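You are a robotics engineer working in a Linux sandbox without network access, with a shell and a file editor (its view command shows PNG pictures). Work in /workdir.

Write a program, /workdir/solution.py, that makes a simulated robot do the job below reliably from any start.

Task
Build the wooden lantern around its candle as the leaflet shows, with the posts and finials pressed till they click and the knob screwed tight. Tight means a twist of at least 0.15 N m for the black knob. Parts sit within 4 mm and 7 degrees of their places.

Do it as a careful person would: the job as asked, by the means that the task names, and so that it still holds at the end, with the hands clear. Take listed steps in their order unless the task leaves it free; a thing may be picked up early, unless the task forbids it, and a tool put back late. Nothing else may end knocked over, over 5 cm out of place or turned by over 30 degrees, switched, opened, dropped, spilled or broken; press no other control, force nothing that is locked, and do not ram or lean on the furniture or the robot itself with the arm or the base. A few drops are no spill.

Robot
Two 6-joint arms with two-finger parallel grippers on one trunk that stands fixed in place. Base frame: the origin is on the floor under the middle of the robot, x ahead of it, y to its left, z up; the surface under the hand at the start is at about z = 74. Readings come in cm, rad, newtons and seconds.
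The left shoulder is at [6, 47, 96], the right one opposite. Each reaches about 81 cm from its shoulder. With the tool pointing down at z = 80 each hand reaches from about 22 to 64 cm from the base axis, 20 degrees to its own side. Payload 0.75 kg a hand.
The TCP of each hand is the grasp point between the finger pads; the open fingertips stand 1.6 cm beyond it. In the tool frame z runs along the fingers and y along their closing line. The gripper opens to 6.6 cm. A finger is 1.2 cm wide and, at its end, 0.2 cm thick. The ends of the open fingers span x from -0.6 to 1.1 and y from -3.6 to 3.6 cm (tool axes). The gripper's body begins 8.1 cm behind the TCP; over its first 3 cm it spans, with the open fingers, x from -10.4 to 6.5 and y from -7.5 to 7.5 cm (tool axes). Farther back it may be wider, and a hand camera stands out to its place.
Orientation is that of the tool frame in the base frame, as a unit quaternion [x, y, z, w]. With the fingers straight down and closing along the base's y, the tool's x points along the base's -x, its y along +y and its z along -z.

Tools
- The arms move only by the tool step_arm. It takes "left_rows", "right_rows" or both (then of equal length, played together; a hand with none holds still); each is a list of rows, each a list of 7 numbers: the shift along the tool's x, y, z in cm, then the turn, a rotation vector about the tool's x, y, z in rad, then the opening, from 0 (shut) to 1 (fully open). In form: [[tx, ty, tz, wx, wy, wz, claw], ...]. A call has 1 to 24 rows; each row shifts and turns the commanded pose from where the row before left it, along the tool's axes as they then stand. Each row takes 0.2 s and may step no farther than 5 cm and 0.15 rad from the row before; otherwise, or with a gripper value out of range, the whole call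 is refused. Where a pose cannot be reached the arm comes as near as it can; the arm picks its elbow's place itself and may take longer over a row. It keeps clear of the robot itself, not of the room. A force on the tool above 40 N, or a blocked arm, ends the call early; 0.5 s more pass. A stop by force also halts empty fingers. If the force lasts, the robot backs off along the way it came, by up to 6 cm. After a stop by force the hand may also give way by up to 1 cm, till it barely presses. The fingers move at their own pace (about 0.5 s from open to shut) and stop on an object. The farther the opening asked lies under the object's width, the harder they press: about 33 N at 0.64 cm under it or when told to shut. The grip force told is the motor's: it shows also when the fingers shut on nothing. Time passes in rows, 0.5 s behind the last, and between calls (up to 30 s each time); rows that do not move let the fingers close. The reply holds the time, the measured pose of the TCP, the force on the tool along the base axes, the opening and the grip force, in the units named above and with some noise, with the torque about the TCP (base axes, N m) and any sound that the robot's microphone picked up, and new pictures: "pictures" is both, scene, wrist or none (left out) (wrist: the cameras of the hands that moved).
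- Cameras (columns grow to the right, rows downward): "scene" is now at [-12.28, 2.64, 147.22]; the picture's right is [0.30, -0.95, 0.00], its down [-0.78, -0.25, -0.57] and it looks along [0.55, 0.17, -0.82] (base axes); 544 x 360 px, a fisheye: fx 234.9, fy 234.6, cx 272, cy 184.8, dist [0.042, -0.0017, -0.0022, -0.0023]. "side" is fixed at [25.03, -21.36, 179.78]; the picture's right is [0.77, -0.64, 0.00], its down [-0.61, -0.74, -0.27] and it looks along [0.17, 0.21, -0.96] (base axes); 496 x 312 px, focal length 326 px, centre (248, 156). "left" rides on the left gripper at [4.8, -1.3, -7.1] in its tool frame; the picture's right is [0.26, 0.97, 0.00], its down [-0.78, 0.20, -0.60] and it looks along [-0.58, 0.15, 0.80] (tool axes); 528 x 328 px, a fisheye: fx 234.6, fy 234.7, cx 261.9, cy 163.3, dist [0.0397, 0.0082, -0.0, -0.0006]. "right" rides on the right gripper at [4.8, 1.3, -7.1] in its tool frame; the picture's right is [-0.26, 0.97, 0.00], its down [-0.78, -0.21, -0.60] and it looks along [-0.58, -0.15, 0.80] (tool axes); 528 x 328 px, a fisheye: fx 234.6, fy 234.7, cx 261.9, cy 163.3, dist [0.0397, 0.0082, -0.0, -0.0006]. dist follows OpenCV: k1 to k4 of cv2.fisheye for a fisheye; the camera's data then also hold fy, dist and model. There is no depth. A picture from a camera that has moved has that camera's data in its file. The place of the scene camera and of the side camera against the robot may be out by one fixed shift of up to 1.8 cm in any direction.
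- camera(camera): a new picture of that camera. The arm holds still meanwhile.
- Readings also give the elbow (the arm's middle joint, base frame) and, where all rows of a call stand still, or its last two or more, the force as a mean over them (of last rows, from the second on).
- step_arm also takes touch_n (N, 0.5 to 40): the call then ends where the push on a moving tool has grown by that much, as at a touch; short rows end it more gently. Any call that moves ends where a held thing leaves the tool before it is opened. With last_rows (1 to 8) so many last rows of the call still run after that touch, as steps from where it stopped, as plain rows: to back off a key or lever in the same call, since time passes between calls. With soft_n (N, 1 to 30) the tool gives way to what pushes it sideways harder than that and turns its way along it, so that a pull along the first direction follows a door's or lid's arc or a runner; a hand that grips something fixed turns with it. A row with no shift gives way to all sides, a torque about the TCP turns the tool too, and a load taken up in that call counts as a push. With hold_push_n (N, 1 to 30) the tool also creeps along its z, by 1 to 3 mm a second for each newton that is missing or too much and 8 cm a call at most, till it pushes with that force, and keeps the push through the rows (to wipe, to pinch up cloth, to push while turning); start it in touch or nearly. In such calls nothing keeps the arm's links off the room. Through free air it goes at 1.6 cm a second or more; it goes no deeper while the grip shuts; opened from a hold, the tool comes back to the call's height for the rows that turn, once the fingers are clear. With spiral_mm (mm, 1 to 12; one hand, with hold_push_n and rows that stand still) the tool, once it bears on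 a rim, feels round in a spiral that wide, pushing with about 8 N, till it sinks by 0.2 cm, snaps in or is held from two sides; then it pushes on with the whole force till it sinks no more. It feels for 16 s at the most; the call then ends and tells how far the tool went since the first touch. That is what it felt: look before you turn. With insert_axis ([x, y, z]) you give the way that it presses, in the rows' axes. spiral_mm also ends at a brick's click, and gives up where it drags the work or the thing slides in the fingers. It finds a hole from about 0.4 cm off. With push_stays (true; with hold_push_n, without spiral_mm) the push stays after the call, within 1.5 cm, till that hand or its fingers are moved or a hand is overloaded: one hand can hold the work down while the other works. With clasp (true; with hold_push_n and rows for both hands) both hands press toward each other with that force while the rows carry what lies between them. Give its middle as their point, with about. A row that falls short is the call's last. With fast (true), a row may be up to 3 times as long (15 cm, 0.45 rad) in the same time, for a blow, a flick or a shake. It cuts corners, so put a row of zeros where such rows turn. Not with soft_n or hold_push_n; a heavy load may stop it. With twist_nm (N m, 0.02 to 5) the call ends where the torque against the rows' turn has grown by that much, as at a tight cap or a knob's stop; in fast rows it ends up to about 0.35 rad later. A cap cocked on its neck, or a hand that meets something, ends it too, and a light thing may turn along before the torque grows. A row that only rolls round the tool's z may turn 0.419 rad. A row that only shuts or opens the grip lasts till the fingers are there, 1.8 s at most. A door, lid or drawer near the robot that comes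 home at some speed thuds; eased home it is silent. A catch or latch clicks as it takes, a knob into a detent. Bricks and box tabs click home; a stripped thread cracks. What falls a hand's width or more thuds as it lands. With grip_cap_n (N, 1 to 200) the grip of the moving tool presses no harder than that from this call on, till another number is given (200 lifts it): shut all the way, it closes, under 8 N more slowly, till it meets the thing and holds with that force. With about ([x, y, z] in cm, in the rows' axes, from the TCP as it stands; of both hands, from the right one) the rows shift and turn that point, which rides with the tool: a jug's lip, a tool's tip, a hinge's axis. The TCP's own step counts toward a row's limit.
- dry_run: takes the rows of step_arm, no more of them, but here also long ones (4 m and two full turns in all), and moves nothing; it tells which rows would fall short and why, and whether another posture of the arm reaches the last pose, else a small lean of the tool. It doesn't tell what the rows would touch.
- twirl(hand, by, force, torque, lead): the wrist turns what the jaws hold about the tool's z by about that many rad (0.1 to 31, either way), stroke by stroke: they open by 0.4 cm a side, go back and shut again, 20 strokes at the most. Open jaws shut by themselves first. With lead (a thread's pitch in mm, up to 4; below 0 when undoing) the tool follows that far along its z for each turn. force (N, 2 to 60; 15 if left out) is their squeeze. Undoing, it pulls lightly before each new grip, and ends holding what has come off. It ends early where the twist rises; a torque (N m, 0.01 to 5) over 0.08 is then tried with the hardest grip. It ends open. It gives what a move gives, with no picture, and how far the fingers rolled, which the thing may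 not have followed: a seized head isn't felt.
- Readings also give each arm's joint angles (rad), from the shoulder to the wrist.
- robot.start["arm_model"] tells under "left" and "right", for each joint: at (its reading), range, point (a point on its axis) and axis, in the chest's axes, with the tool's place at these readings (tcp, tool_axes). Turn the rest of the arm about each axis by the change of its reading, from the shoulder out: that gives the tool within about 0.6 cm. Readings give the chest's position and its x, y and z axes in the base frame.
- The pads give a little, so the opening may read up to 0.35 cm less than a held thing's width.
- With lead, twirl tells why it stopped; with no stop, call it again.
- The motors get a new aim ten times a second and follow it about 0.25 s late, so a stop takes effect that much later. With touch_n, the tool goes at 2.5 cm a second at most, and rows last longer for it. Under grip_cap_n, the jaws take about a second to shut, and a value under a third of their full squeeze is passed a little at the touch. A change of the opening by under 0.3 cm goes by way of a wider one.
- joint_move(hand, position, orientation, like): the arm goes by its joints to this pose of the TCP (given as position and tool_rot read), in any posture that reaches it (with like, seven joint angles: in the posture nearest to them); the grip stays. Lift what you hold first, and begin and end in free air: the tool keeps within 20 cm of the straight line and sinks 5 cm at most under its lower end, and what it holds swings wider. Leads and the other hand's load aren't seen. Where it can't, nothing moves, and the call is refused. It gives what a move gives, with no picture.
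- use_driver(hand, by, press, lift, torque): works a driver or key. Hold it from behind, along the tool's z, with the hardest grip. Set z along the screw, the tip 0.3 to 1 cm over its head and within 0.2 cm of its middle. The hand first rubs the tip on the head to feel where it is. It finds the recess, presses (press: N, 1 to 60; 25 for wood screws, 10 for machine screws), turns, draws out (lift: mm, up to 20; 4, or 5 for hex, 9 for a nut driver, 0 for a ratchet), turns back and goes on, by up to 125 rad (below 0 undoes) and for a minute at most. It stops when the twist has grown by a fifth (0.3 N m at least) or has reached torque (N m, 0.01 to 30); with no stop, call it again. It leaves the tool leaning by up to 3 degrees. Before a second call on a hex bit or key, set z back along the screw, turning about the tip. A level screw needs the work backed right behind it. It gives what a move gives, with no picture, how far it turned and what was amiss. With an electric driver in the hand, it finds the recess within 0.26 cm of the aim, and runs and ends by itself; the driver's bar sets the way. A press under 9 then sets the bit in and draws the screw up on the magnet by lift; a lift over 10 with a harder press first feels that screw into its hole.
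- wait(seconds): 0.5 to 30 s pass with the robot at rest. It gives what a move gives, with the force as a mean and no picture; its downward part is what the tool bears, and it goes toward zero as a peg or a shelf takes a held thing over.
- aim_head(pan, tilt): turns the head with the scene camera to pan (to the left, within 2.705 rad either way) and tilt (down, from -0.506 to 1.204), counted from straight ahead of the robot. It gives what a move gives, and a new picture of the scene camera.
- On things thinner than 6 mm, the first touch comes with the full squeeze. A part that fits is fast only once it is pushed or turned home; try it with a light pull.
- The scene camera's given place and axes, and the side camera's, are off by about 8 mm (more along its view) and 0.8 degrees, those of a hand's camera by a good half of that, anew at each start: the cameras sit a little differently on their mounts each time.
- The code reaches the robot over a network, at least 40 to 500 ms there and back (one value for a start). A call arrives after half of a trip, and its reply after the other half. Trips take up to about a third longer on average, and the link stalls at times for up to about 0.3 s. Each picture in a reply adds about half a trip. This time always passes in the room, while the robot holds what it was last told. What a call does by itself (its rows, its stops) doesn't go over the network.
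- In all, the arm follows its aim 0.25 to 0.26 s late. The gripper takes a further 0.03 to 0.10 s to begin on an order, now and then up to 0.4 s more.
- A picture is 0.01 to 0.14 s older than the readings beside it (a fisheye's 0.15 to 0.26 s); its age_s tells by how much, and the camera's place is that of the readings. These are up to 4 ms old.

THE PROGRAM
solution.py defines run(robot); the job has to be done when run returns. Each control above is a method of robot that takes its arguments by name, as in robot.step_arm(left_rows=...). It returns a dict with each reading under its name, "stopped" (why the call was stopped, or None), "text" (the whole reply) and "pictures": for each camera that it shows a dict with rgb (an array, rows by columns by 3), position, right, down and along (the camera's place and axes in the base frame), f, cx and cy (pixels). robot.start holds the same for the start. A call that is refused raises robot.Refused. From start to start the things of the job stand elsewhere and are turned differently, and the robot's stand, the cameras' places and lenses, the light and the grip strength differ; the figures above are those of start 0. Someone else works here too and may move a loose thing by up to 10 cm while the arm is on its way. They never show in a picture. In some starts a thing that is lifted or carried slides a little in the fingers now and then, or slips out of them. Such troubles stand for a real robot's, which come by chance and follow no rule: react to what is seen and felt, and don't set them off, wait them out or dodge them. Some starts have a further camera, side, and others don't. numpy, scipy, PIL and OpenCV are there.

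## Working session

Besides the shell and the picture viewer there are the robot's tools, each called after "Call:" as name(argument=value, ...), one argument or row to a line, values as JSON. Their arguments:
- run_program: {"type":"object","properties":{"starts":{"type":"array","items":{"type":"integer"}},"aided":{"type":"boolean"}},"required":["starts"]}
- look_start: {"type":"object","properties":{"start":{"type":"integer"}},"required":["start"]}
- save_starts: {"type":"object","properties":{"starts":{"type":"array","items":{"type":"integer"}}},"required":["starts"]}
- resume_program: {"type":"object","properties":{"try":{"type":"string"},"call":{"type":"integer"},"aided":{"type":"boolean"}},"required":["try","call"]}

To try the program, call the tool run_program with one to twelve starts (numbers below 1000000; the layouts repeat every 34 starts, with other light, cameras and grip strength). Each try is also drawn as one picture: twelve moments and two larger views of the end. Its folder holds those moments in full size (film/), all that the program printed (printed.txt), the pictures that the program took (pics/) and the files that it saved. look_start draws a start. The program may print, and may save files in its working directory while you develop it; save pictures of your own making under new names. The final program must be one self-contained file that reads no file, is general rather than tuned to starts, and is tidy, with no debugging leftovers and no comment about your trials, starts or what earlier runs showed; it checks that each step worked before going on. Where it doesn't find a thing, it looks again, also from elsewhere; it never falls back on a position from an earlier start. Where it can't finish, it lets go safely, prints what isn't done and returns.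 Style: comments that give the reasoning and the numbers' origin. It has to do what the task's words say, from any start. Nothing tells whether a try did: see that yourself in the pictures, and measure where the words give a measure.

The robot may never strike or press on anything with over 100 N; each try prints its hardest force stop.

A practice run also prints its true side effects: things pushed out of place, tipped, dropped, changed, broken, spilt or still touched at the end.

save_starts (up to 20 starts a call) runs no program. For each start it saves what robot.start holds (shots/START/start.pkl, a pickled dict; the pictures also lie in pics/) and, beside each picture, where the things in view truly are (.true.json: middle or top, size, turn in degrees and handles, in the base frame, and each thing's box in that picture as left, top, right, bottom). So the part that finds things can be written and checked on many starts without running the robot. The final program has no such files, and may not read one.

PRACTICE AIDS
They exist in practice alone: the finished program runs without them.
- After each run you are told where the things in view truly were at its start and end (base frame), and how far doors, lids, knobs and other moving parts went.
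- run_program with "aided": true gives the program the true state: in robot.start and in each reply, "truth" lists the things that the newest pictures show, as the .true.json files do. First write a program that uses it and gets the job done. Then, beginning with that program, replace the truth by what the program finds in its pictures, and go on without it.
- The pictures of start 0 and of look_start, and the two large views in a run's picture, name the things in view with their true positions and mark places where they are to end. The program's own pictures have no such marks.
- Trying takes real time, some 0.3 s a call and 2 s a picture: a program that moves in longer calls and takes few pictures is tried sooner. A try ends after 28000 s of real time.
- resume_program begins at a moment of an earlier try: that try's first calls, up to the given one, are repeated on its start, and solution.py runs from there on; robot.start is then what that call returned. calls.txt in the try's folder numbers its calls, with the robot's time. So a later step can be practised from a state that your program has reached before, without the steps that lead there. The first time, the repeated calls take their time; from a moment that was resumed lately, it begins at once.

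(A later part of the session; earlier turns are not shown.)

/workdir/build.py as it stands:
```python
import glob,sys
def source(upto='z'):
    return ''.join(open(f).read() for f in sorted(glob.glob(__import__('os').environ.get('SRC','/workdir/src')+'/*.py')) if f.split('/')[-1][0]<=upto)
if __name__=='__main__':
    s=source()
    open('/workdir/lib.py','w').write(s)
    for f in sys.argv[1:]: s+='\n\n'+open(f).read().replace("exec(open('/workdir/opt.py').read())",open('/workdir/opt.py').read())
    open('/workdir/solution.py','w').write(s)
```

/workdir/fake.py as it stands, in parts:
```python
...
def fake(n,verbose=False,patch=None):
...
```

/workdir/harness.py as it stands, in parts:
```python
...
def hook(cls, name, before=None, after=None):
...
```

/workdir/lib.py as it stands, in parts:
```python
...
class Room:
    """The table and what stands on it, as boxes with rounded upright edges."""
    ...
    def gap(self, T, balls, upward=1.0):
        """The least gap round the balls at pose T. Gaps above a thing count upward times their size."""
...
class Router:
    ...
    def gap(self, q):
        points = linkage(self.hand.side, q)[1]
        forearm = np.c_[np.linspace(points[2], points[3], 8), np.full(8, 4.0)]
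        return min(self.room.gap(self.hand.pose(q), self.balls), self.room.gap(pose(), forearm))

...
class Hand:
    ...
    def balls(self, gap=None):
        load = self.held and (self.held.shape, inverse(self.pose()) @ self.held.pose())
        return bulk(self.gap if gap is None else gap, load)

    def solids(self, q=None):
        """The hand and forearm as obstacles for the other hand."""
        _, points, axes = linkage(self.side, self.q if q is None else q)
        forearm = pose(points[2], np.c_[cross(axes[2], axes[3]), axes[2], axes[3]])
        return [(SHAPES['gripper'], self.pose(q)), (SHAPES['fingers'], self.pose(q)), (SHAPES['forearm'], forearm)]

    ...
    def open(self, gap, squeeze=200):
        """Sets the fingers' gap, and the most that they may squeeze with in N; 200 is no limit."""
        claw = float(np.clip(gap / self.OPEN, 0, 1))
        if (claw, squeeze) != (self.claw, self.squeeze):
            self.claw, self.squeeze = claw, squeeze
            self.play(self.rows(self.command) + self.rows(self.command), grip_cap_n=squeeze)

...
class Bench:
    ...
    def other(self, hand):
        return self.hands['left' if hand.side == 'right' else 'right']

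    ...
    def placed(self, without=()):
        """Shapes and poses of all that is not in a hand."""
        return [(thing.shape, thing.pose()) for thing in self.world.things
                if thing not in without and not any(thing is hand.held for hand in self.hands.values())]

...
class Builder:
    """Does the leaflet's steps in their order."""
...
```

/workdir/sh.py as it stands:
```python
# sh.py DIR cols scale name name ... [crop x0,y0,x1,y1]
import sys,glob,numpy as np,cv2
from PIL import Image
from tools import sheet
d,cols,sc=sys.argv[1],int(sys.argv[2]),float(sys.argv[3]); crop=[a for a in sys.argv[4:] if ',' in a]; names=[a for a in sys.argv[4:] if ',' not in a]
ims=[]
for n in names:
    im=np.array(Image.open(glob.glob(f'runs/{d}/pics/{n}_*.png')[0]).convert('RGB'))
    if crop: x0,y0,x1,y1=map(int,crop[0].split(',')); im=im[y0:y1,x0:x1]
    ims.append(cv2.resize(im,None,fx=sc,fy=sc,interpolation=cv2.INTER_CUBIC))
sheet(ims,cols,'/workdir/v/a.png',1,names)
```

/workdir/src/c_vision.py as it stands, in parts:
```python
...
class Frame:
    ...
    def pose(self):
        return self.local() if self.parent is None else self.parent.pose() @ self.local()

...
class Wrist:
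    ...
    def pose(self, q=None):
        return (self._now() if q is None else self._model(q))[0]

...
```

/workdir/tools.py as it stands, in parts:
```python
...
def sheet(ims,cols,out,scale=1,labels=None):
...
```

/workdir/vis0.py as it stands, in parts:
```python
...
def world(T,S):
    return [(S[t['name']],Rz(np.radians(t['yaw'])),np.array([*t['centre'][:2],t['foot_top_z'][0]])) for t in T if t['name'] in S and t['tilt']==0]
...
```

View /workdir/v/a.png

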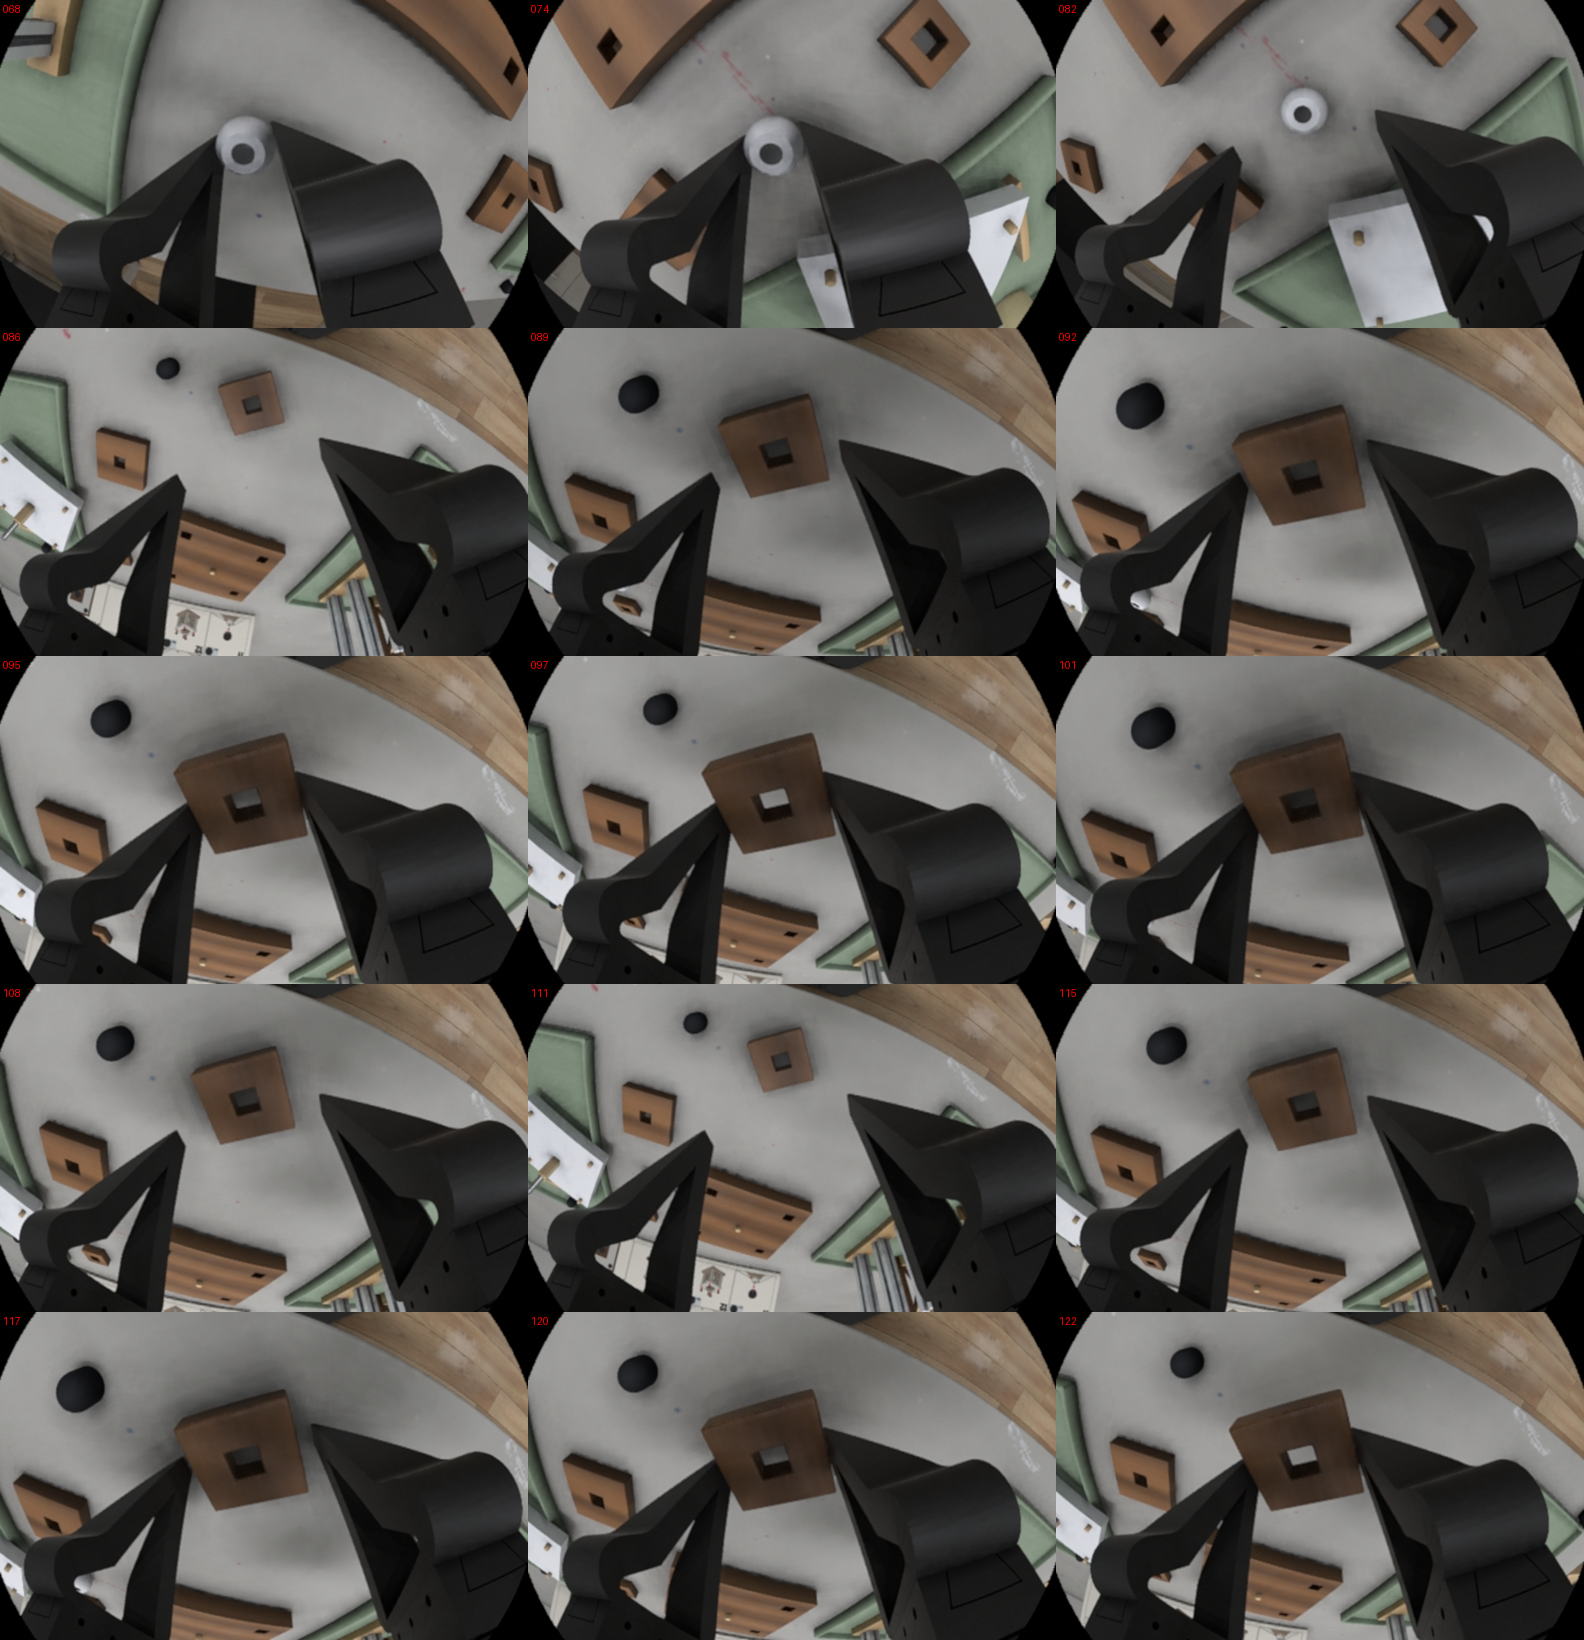

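```bash
cd /workdir; python sh.py 033_start230 3 1.1 822 826 827 833 834 843 844 853 856 858 867 869 956 957 968 969 983 987; cat off.py
```

```text
import build,json,glob,pickle,sys,os,time
exec(build.source())
from PIL import Image
from tools import sheet
np.set_printoptions(precision=2,suppress=True,linewidth=200)
ST=pickle.load(open('/workdir/shots/0/start.pkl','rb'))
def data(d,n):
    f=glob.glob(f'runs/{d}/pics/{n:03d}_*.png')[0]; D=json.load(open(f[:-4]+'.json')); D['rgb']=np.array(Image.open(f).convert('RGB')); D['side']=f.split('_')[-1][:-4]; return D
class Rob:
    start=ST
    class Refused(Exception): pass
    def camera(s,camera): return dict(text='',pictures={camera:s.D})
def bench(n):
    b=Bench(Rob()); things,front=pickle.load(open(f'/workdir/layouts/{n}.pkl','rb')); made=[]
    for kind,T,par in things: made.append(b.world.add(kind,T,np.zeros(6) if kind in('wall','stand') else spread(.3,.02,.002,.01 if kind in('tray','rack','sticks') else .05),None if par is None else made[par]))
    b.finder.front=front; return b
def look(b,d,n,gap=6.6,tries=8):
    D=data(d,n); h=b.hands[D['side']]; h.robot.D=D; h.gap=gap
    h.wrist.read(joints_for(h.side,camera_pose(D)@inverse(h.camera.nominal)))
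    p=b.look(h,tries); p.rgb=D['rgb']; p.n=n; return p
def draw(p,things,sc=1.4):
    im=cv2.resize(p.rgb,None,fx=sc,fy=sc)
    for t in things:
        s=t.world.sight(p,t)
        if s.count:
            s.project(t.pose())
            for u,v in s.spots: cv2.circle(im,(int((u+.5)*sc),int((v+.5)*sc)),1,(255,0,0),-1)
    return im
def nums(d): return sorted(int(os.path.basename(f).split('_')[0]) for f in glob.glob(f'runs/{d}/pics/*.png') if 'left' in f or 'right' in f)
```

View /workdir/v/a.png

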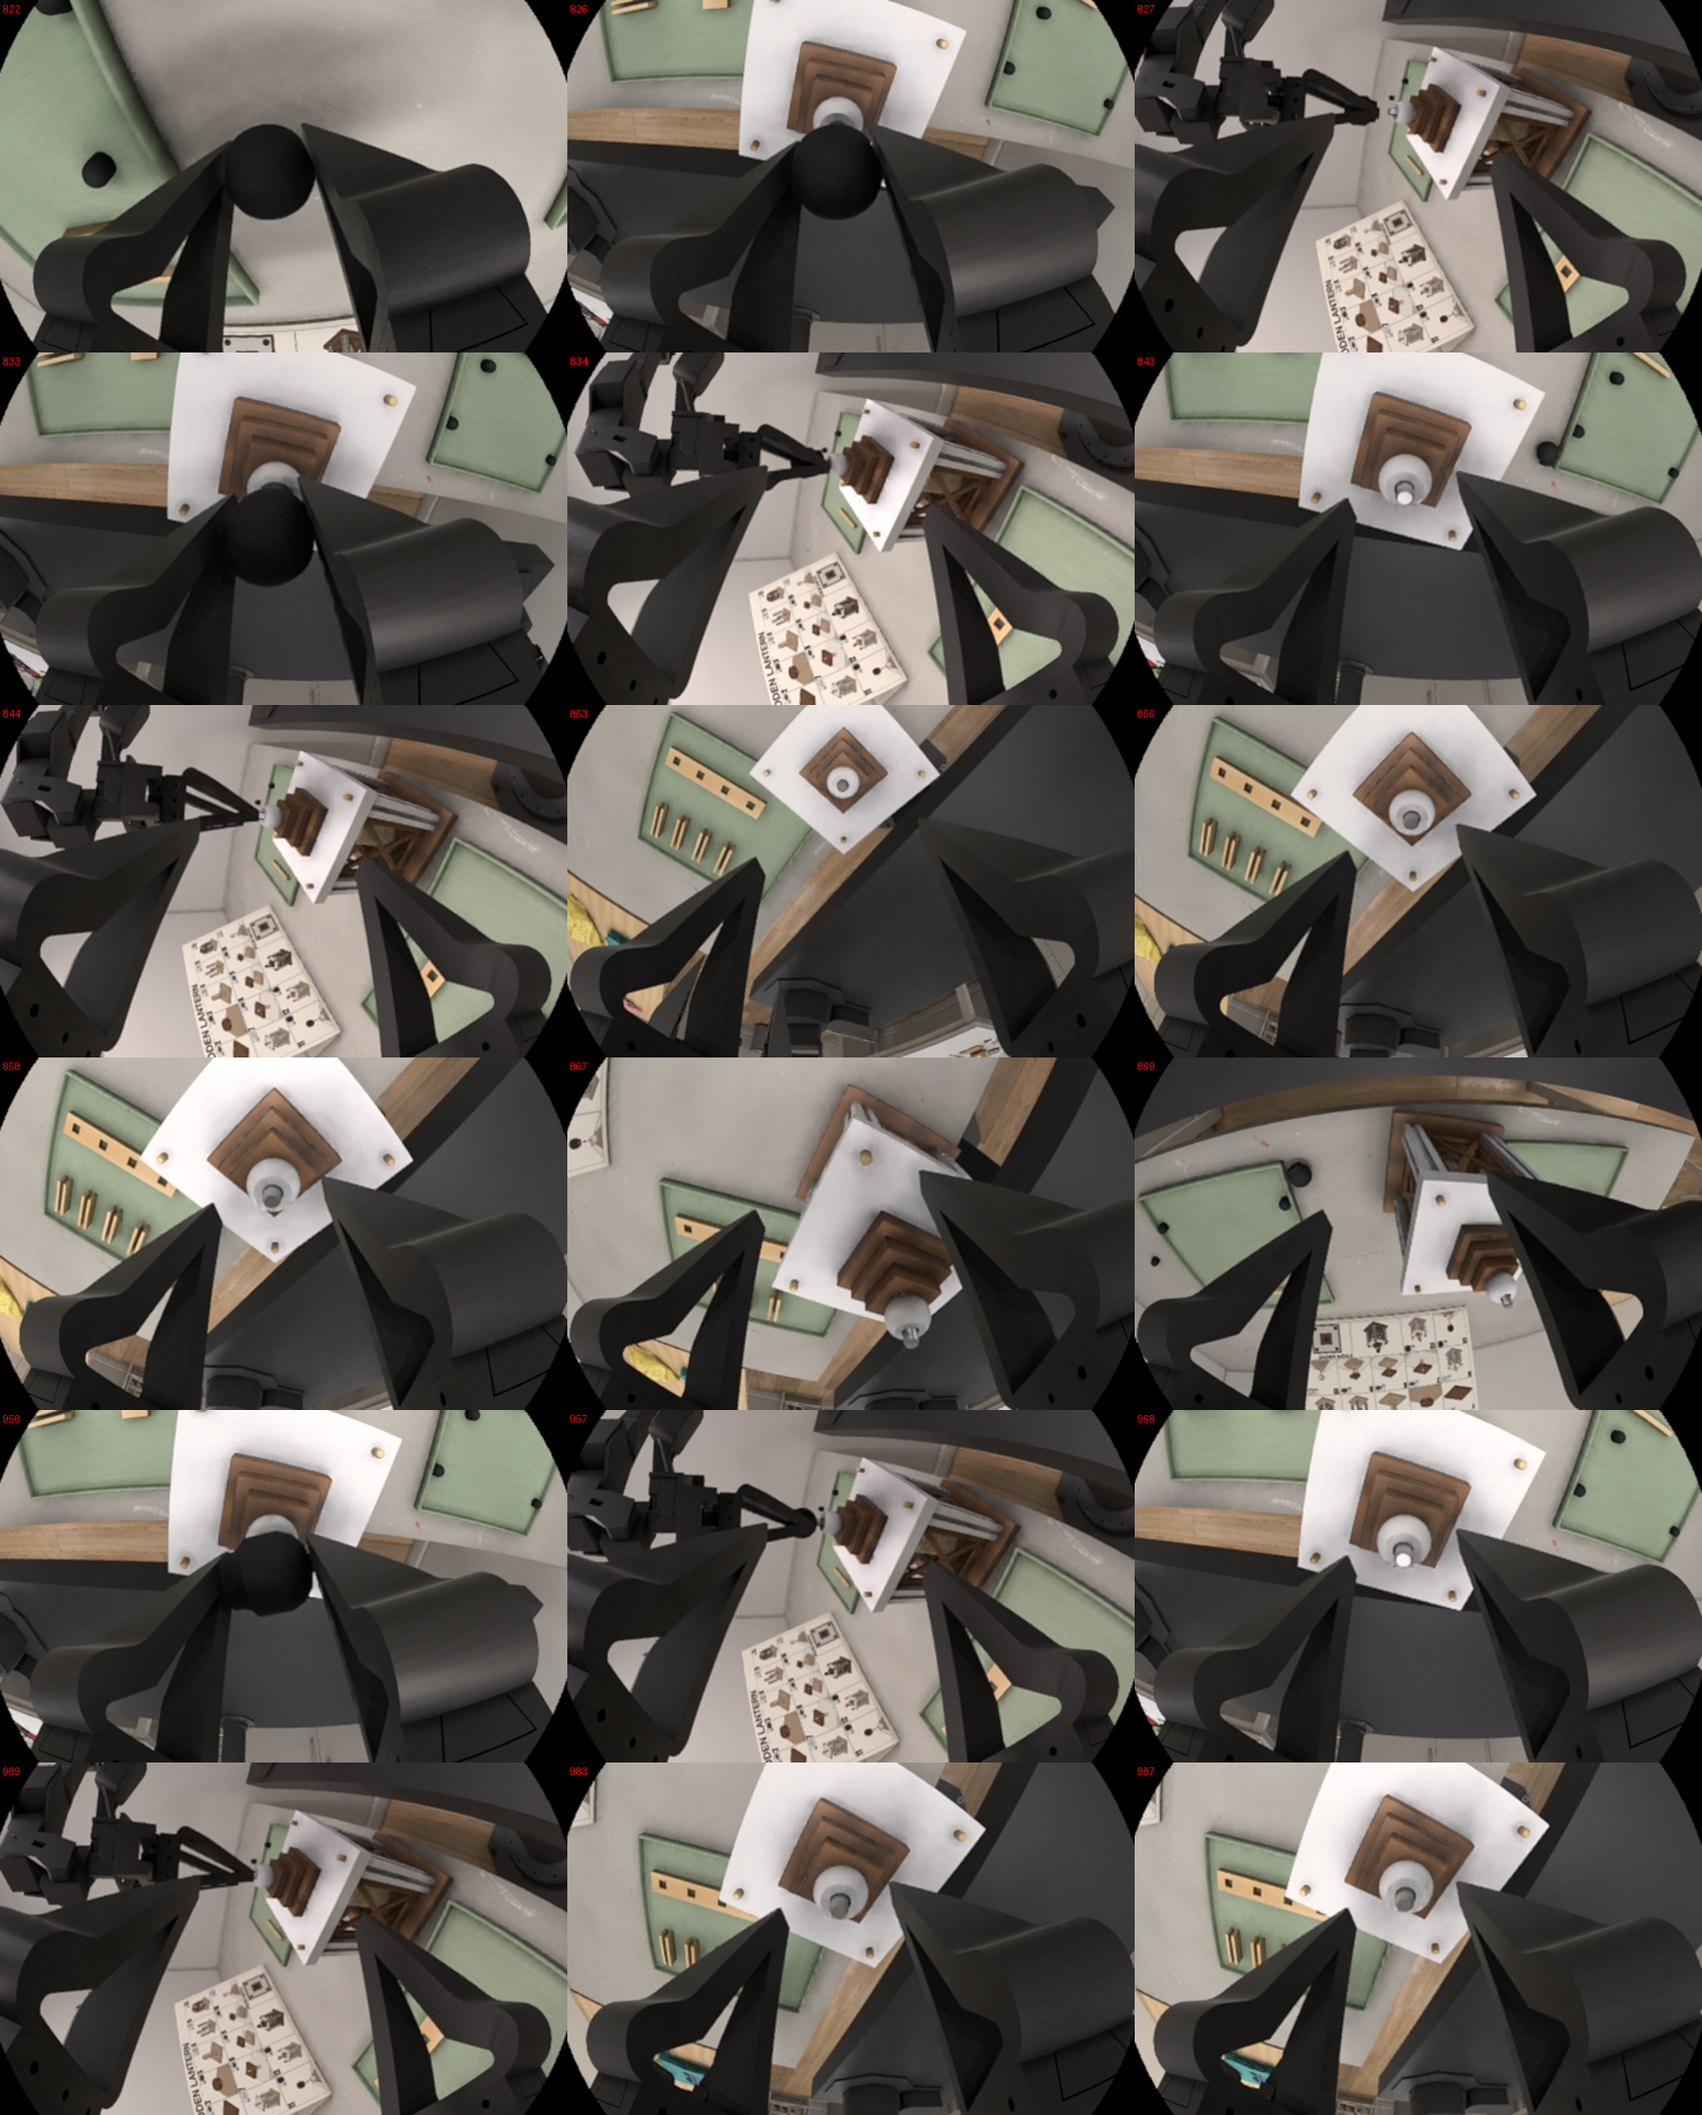

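```bash
cd /workdir; export OMP_NUM_THREADS=1 OPENBLAS_NUM_THREADS=1; cat > u105.py <<'E'
import glob,numpy as np,cv2
from PIL import Image
from tools import sheet
ims=[];lab=[]
for n,c in ((813,(240,80)),(816,(245,120)),(818,(250,150)),(822,(250,160)),(826,(250,150)),(833,(250,150)),(827,(230,103)),(831,(235,103)),(834,(240,103)),(872,(240,80)),(875,(245,120)),(891,(245,120))):
    im=np.array(Image.open(glob.glob(f'runs/033_start230/pics/{n}_*.png')[0]).convert('RGB')); r=30 if n in(827,831,834) else 65
    im=(255*(im[c[1]-r:c[1]+r,c[0]-r:c[0]+r]/255)**.55).astype(np.uint8); ims.append(cv2.resize(im,(400,400),interpolation=cv2.INTER_CUBIC)); lab.append(n)
sheet(ims,3,'v/a.png',1,lab)
E
timeout 20 python u105.py; grep -n "'knob'\|'finial'" src/[b-h]*.py | cut -c1-200; grep -n "def misfit" -A16 src/c_vision.py; cat > u106.py <<'E'
from fake import *
def tr(b,h,q):
    room=Room(b.placed()+b.other(h).solids()); g=room.gap(h.pose(q),h.balls())
    if g<0: print('GAP',h.held and h.held.kind,h.pose(q)[:3,3],g,[(t.kind,round(Room([(t.shape,t.pose())]).gap(h.pose(q),h.balls()),2)) for t in b.world.things if t is not h.held and Room([(t.shape,t.pose())]).gap(h.pose(q),h.balls())<0])
hook(Bench,'travel',tr,None)
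ORDER_=Builder.add; Builder.add=lambda b,k:None
fake(20,True); print(''.join(l for l in open('/tmp/fake20.txt') if ' plan ' in l or ' X ' in l))
E
timeout 60 python u106.py
```

```text
src/b_shapes.py:172:    knob = shapes['knob'] = Shape(BLACK, 0.3).cylinder(0, 0, 0, 0.9, 1.08, (-1,))
src/b_shapes.py:174:    shapes['finial'] = Shape(BLACK, 0.2).cylinder(0, 0, 0, 0.95, 0.83, (-1,)).ball(0.95, 0.83, 0.85)
src/c_vision.py:109:            keep &= rim | (facing > 0.2) & (thing.kind != 'finial')
src/d_finding.py:5:LOOSE = ['dish', 'candle', 'roof', *BLOCK_WIDTHS, 'bead', 'knob'] + ['finial'] * 4   # the parts that have no rack
src/d_finding.py:28:             'knob': (BLACK, 1.8, (3.0, 3.0), True), 'finial': (BLACK, 1.2, (1.8, 1.8), True),
src/d_finding.py:158:        poses = [finial.pose(), pose(place)] + [on_side('finial', place, heading) for heading in np.arange(24) * np.pi / 12]
src/h_plan.py:5:ORDER = ['dish', 'candle'] + ['post'] * 4 + ['panel'] * 4 + ['roof', *BLOCK_WIDTHS, 'bead', 'knob'] + ['finial'] * 4
src/h_plan.py:13:         'bead': (0.9, 0.6, 2.4, 24), 'knob': (1.45, 1.0, 2.9, 24), 'finial': (0.92, 0.55, 1.66, 24),
src/h_plan.py:63:        middle = TIP * [kind != 'knob', 0, 1] - beyond * UP   # the knob is turned about the tool's own axis
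src/h_plan.py:77:    if kind == 'finial':   # on its side it is held from across its axis
src/h_plan.py:89:        self.screwed = kind == 'knob' and owner is not None
src/h_plan.py:129:    if kind == 'finial':
src/h_plan.py:134:        'bead': (roof, ROOF_TOP + 3 * BLOCK_HEIGHT, [SCREW_TOP]), 'knob': (roof, ROOF_TOP + 3 * BLOCK_HEIGHT + 1.8, [SCREW_TOP]),
src/h_plan.py:277:        headings = QUARTERS if part.kind == 'finial' and lies(part.pose()) else ()
src/h_plan.py:290:        for kind, own, change in (('post', 0, 15), ('panel', 0, 100), ('roof', 1, 12), ('large block', 1, 5), ('knob', 0, 4), ('finial', 1, 3)):
src/h_plan.py:291:            grips = [grip for grip in grips_for(kind) if (0 <= grip.tilt < 0.11 if kind == 'knob' else round(10 * grip.tilt) % 2 == 0 <= grip.tilt)]
src/h_plan.py:294:            costs = np.repeat([grip.cost + 40 * grip.tilt * (kind == 'knob') for grip in grips], len(spins))
186:    def misfit(self, T):
187-        """How far off the edges remain on average, in cm, when the thing is shifted from T to where it fits best."""
188-        worst = 0.12   # an edge that is farther off counts as missing
189-        if self.count < 10:
190-            return worst
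191-        for reach in (6, 4, 2.5, 2.5):
192-            self.project(T)
193-            self.search(reach)
194-            H, g = self.evidence()
195-            T = shifted(T, np.linalg.solve(H[:3, :3] + np.eye(3) / 0.4 ** 2, g[:3]))
196-        self.project(T)
197-        self.search(4)
198-        miss = ((self.found - self.spots) * self.across).sum(1)[self.hit]
199-        miss = abs(miss - np.median(miss)) if len(miss) else miss   # blur swells the whole outline alike
200-        scale = norm(self.picture.T[:3, 3] - T[:3, 3]) / self.picture.focus[0]
201-        return worst - np.maximum(worst - scale * miss, 0).sum() / self.count
202-
GAP medium block [ 41.78 -37.35  77.5 ] -0.5343945077331527 [('roof', -0.53)]
Trouble: the right hand has no room there
GAP medium block [ 41.79 -37.35  77.5 ] -0.5343945077331811 [('roof', -0.53)]
Trouble: the right hand has no room there
GAP medium block [ 41.79 -37.35  77.5 ] -0.5343945077331667 [('roof', -0.53)]
Trouble: the right hand has no room there
GAP medium block [ 41.8  -37.35  77.5 ] -0.5343945077331812 [('roof', -0.53)]
Trouble: the right hand has no room there
GAP medium block [ 41.8  -37.35  77.5 ] -0.534394507733181 [('roof', -0.53)]
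Trouble: the right hand has no room there
GAP medium block [ 41.81 -37.35  77.5 ] -0.5343945077331671 [('roof', -0.53)]
Trouble: the right hand has no room there
Not done: base, dish, candle, post, post, post, post, panel, panel, panel, panel, roof, large block, medium block, small block, bead, knob, finial, finial, finial, finial
20 NOT DONE base site [36. -4.] t 185 cpu 37 pics 48 moves 7 hard: bea:r:5.3 med:r:7.3 med:r:7.3 med:r:7.3 med:r:7.3 med:r:7.3 med:r:7.3
[2 8s] plan bead right cost 5.3 tilt 0.3 open 3.8 lean 0.00 [41.34  0.94 74.  ] -> [ 52.   -20.85  74.  ] q [ 0.91  1.16  0.05  0.77 -0.15] [ 0.9   1.19  0.33  1.11 -1.85]
[18 39s] plan medium block right cost 7.3 tilt 0.0 open 5.9 lean 0.00 [33.69 -8.36 74.  ] -> [ 41.5  -37.35  74.5 ] q [ 0.72  1.53 -0.    0.89 -1.17] [0.47 2.02 0.   0.65 0.26]
[24 51s]  X  new Trouble('the right hand has no room there') < step move_base clear make_room carry_out transfer put travel
[33 63s] plan medium block right cost 7.3 tilt 0.0 open 5.9 lean 0.00 [33.7  -8.34 74.  ] -> [ 41.5  -37.35  74.5 ] q [ 0.72  1.53 -0.    0.89 -1.17] [0.47 2.02 0.   0.65 0.26]
[39 74s]  X  new Trouble('the right hand has no room there') < step move_base clear make_room carry_out transfer put travel
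[48 86s] plan medium block right cost 7.3 tilt 0.0 open 5.9 lean 0.00 [33.71 -8.33 74.  ] -> [ 41.5  -37.35  74.5 ] q [ 0.72  1.52 -0.    0.89 -1.17] [0.47 2.02 0.   0.65 0.26]
[54 97s]  X  new Trouble('the right hand has no room there') < step move_base clear make_room carry_out transfer put travel
[63 109s] plan medium block right cost 7.3 tilt 0.0 open 5.9 lean 0.00 [33.72 -8.32 74.  ] -> [ 41.5  -37.35  74.5 ] q [ 0.72  1.52 -0.    0.89 -1.17] [0.47 2.02 0.   0.65 0.26]
[69 120s]  X  new Trouble('the right hand has no room there') < step move_base clear make_room carry_out transfer put travel
[78 132s] plan medium block right cost 7.3 tilt 0.0 open 5.9 lean 0.00 [33.73 -8.3  74.  ] -> [ 41.5  -37.35  74.5 ] q [ 0.72  1.52 -0.    0.89 -1.17] [0.47 2.02 0.   0.65 0.26]
[84 143s]  X  new Trouble('the right hand has no room there') < step move_base clear make_room carry_out transfer put travel
[93 155s] plan medium block right cost 7.3 tilt 0.0 open 5.9 lean 0.00 [33.75 -8.29 74.  ] -> [ 41.5  -37.35  74.5 ] q [ 0.72  1.52 -0.    0.9  -1.17] [0.47 2.02 0.   0.65 0.26]
[99 165s]  X  new Trouble('the right hand has no room there') < step move_base clear make_room carry_out transfer put travel
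```

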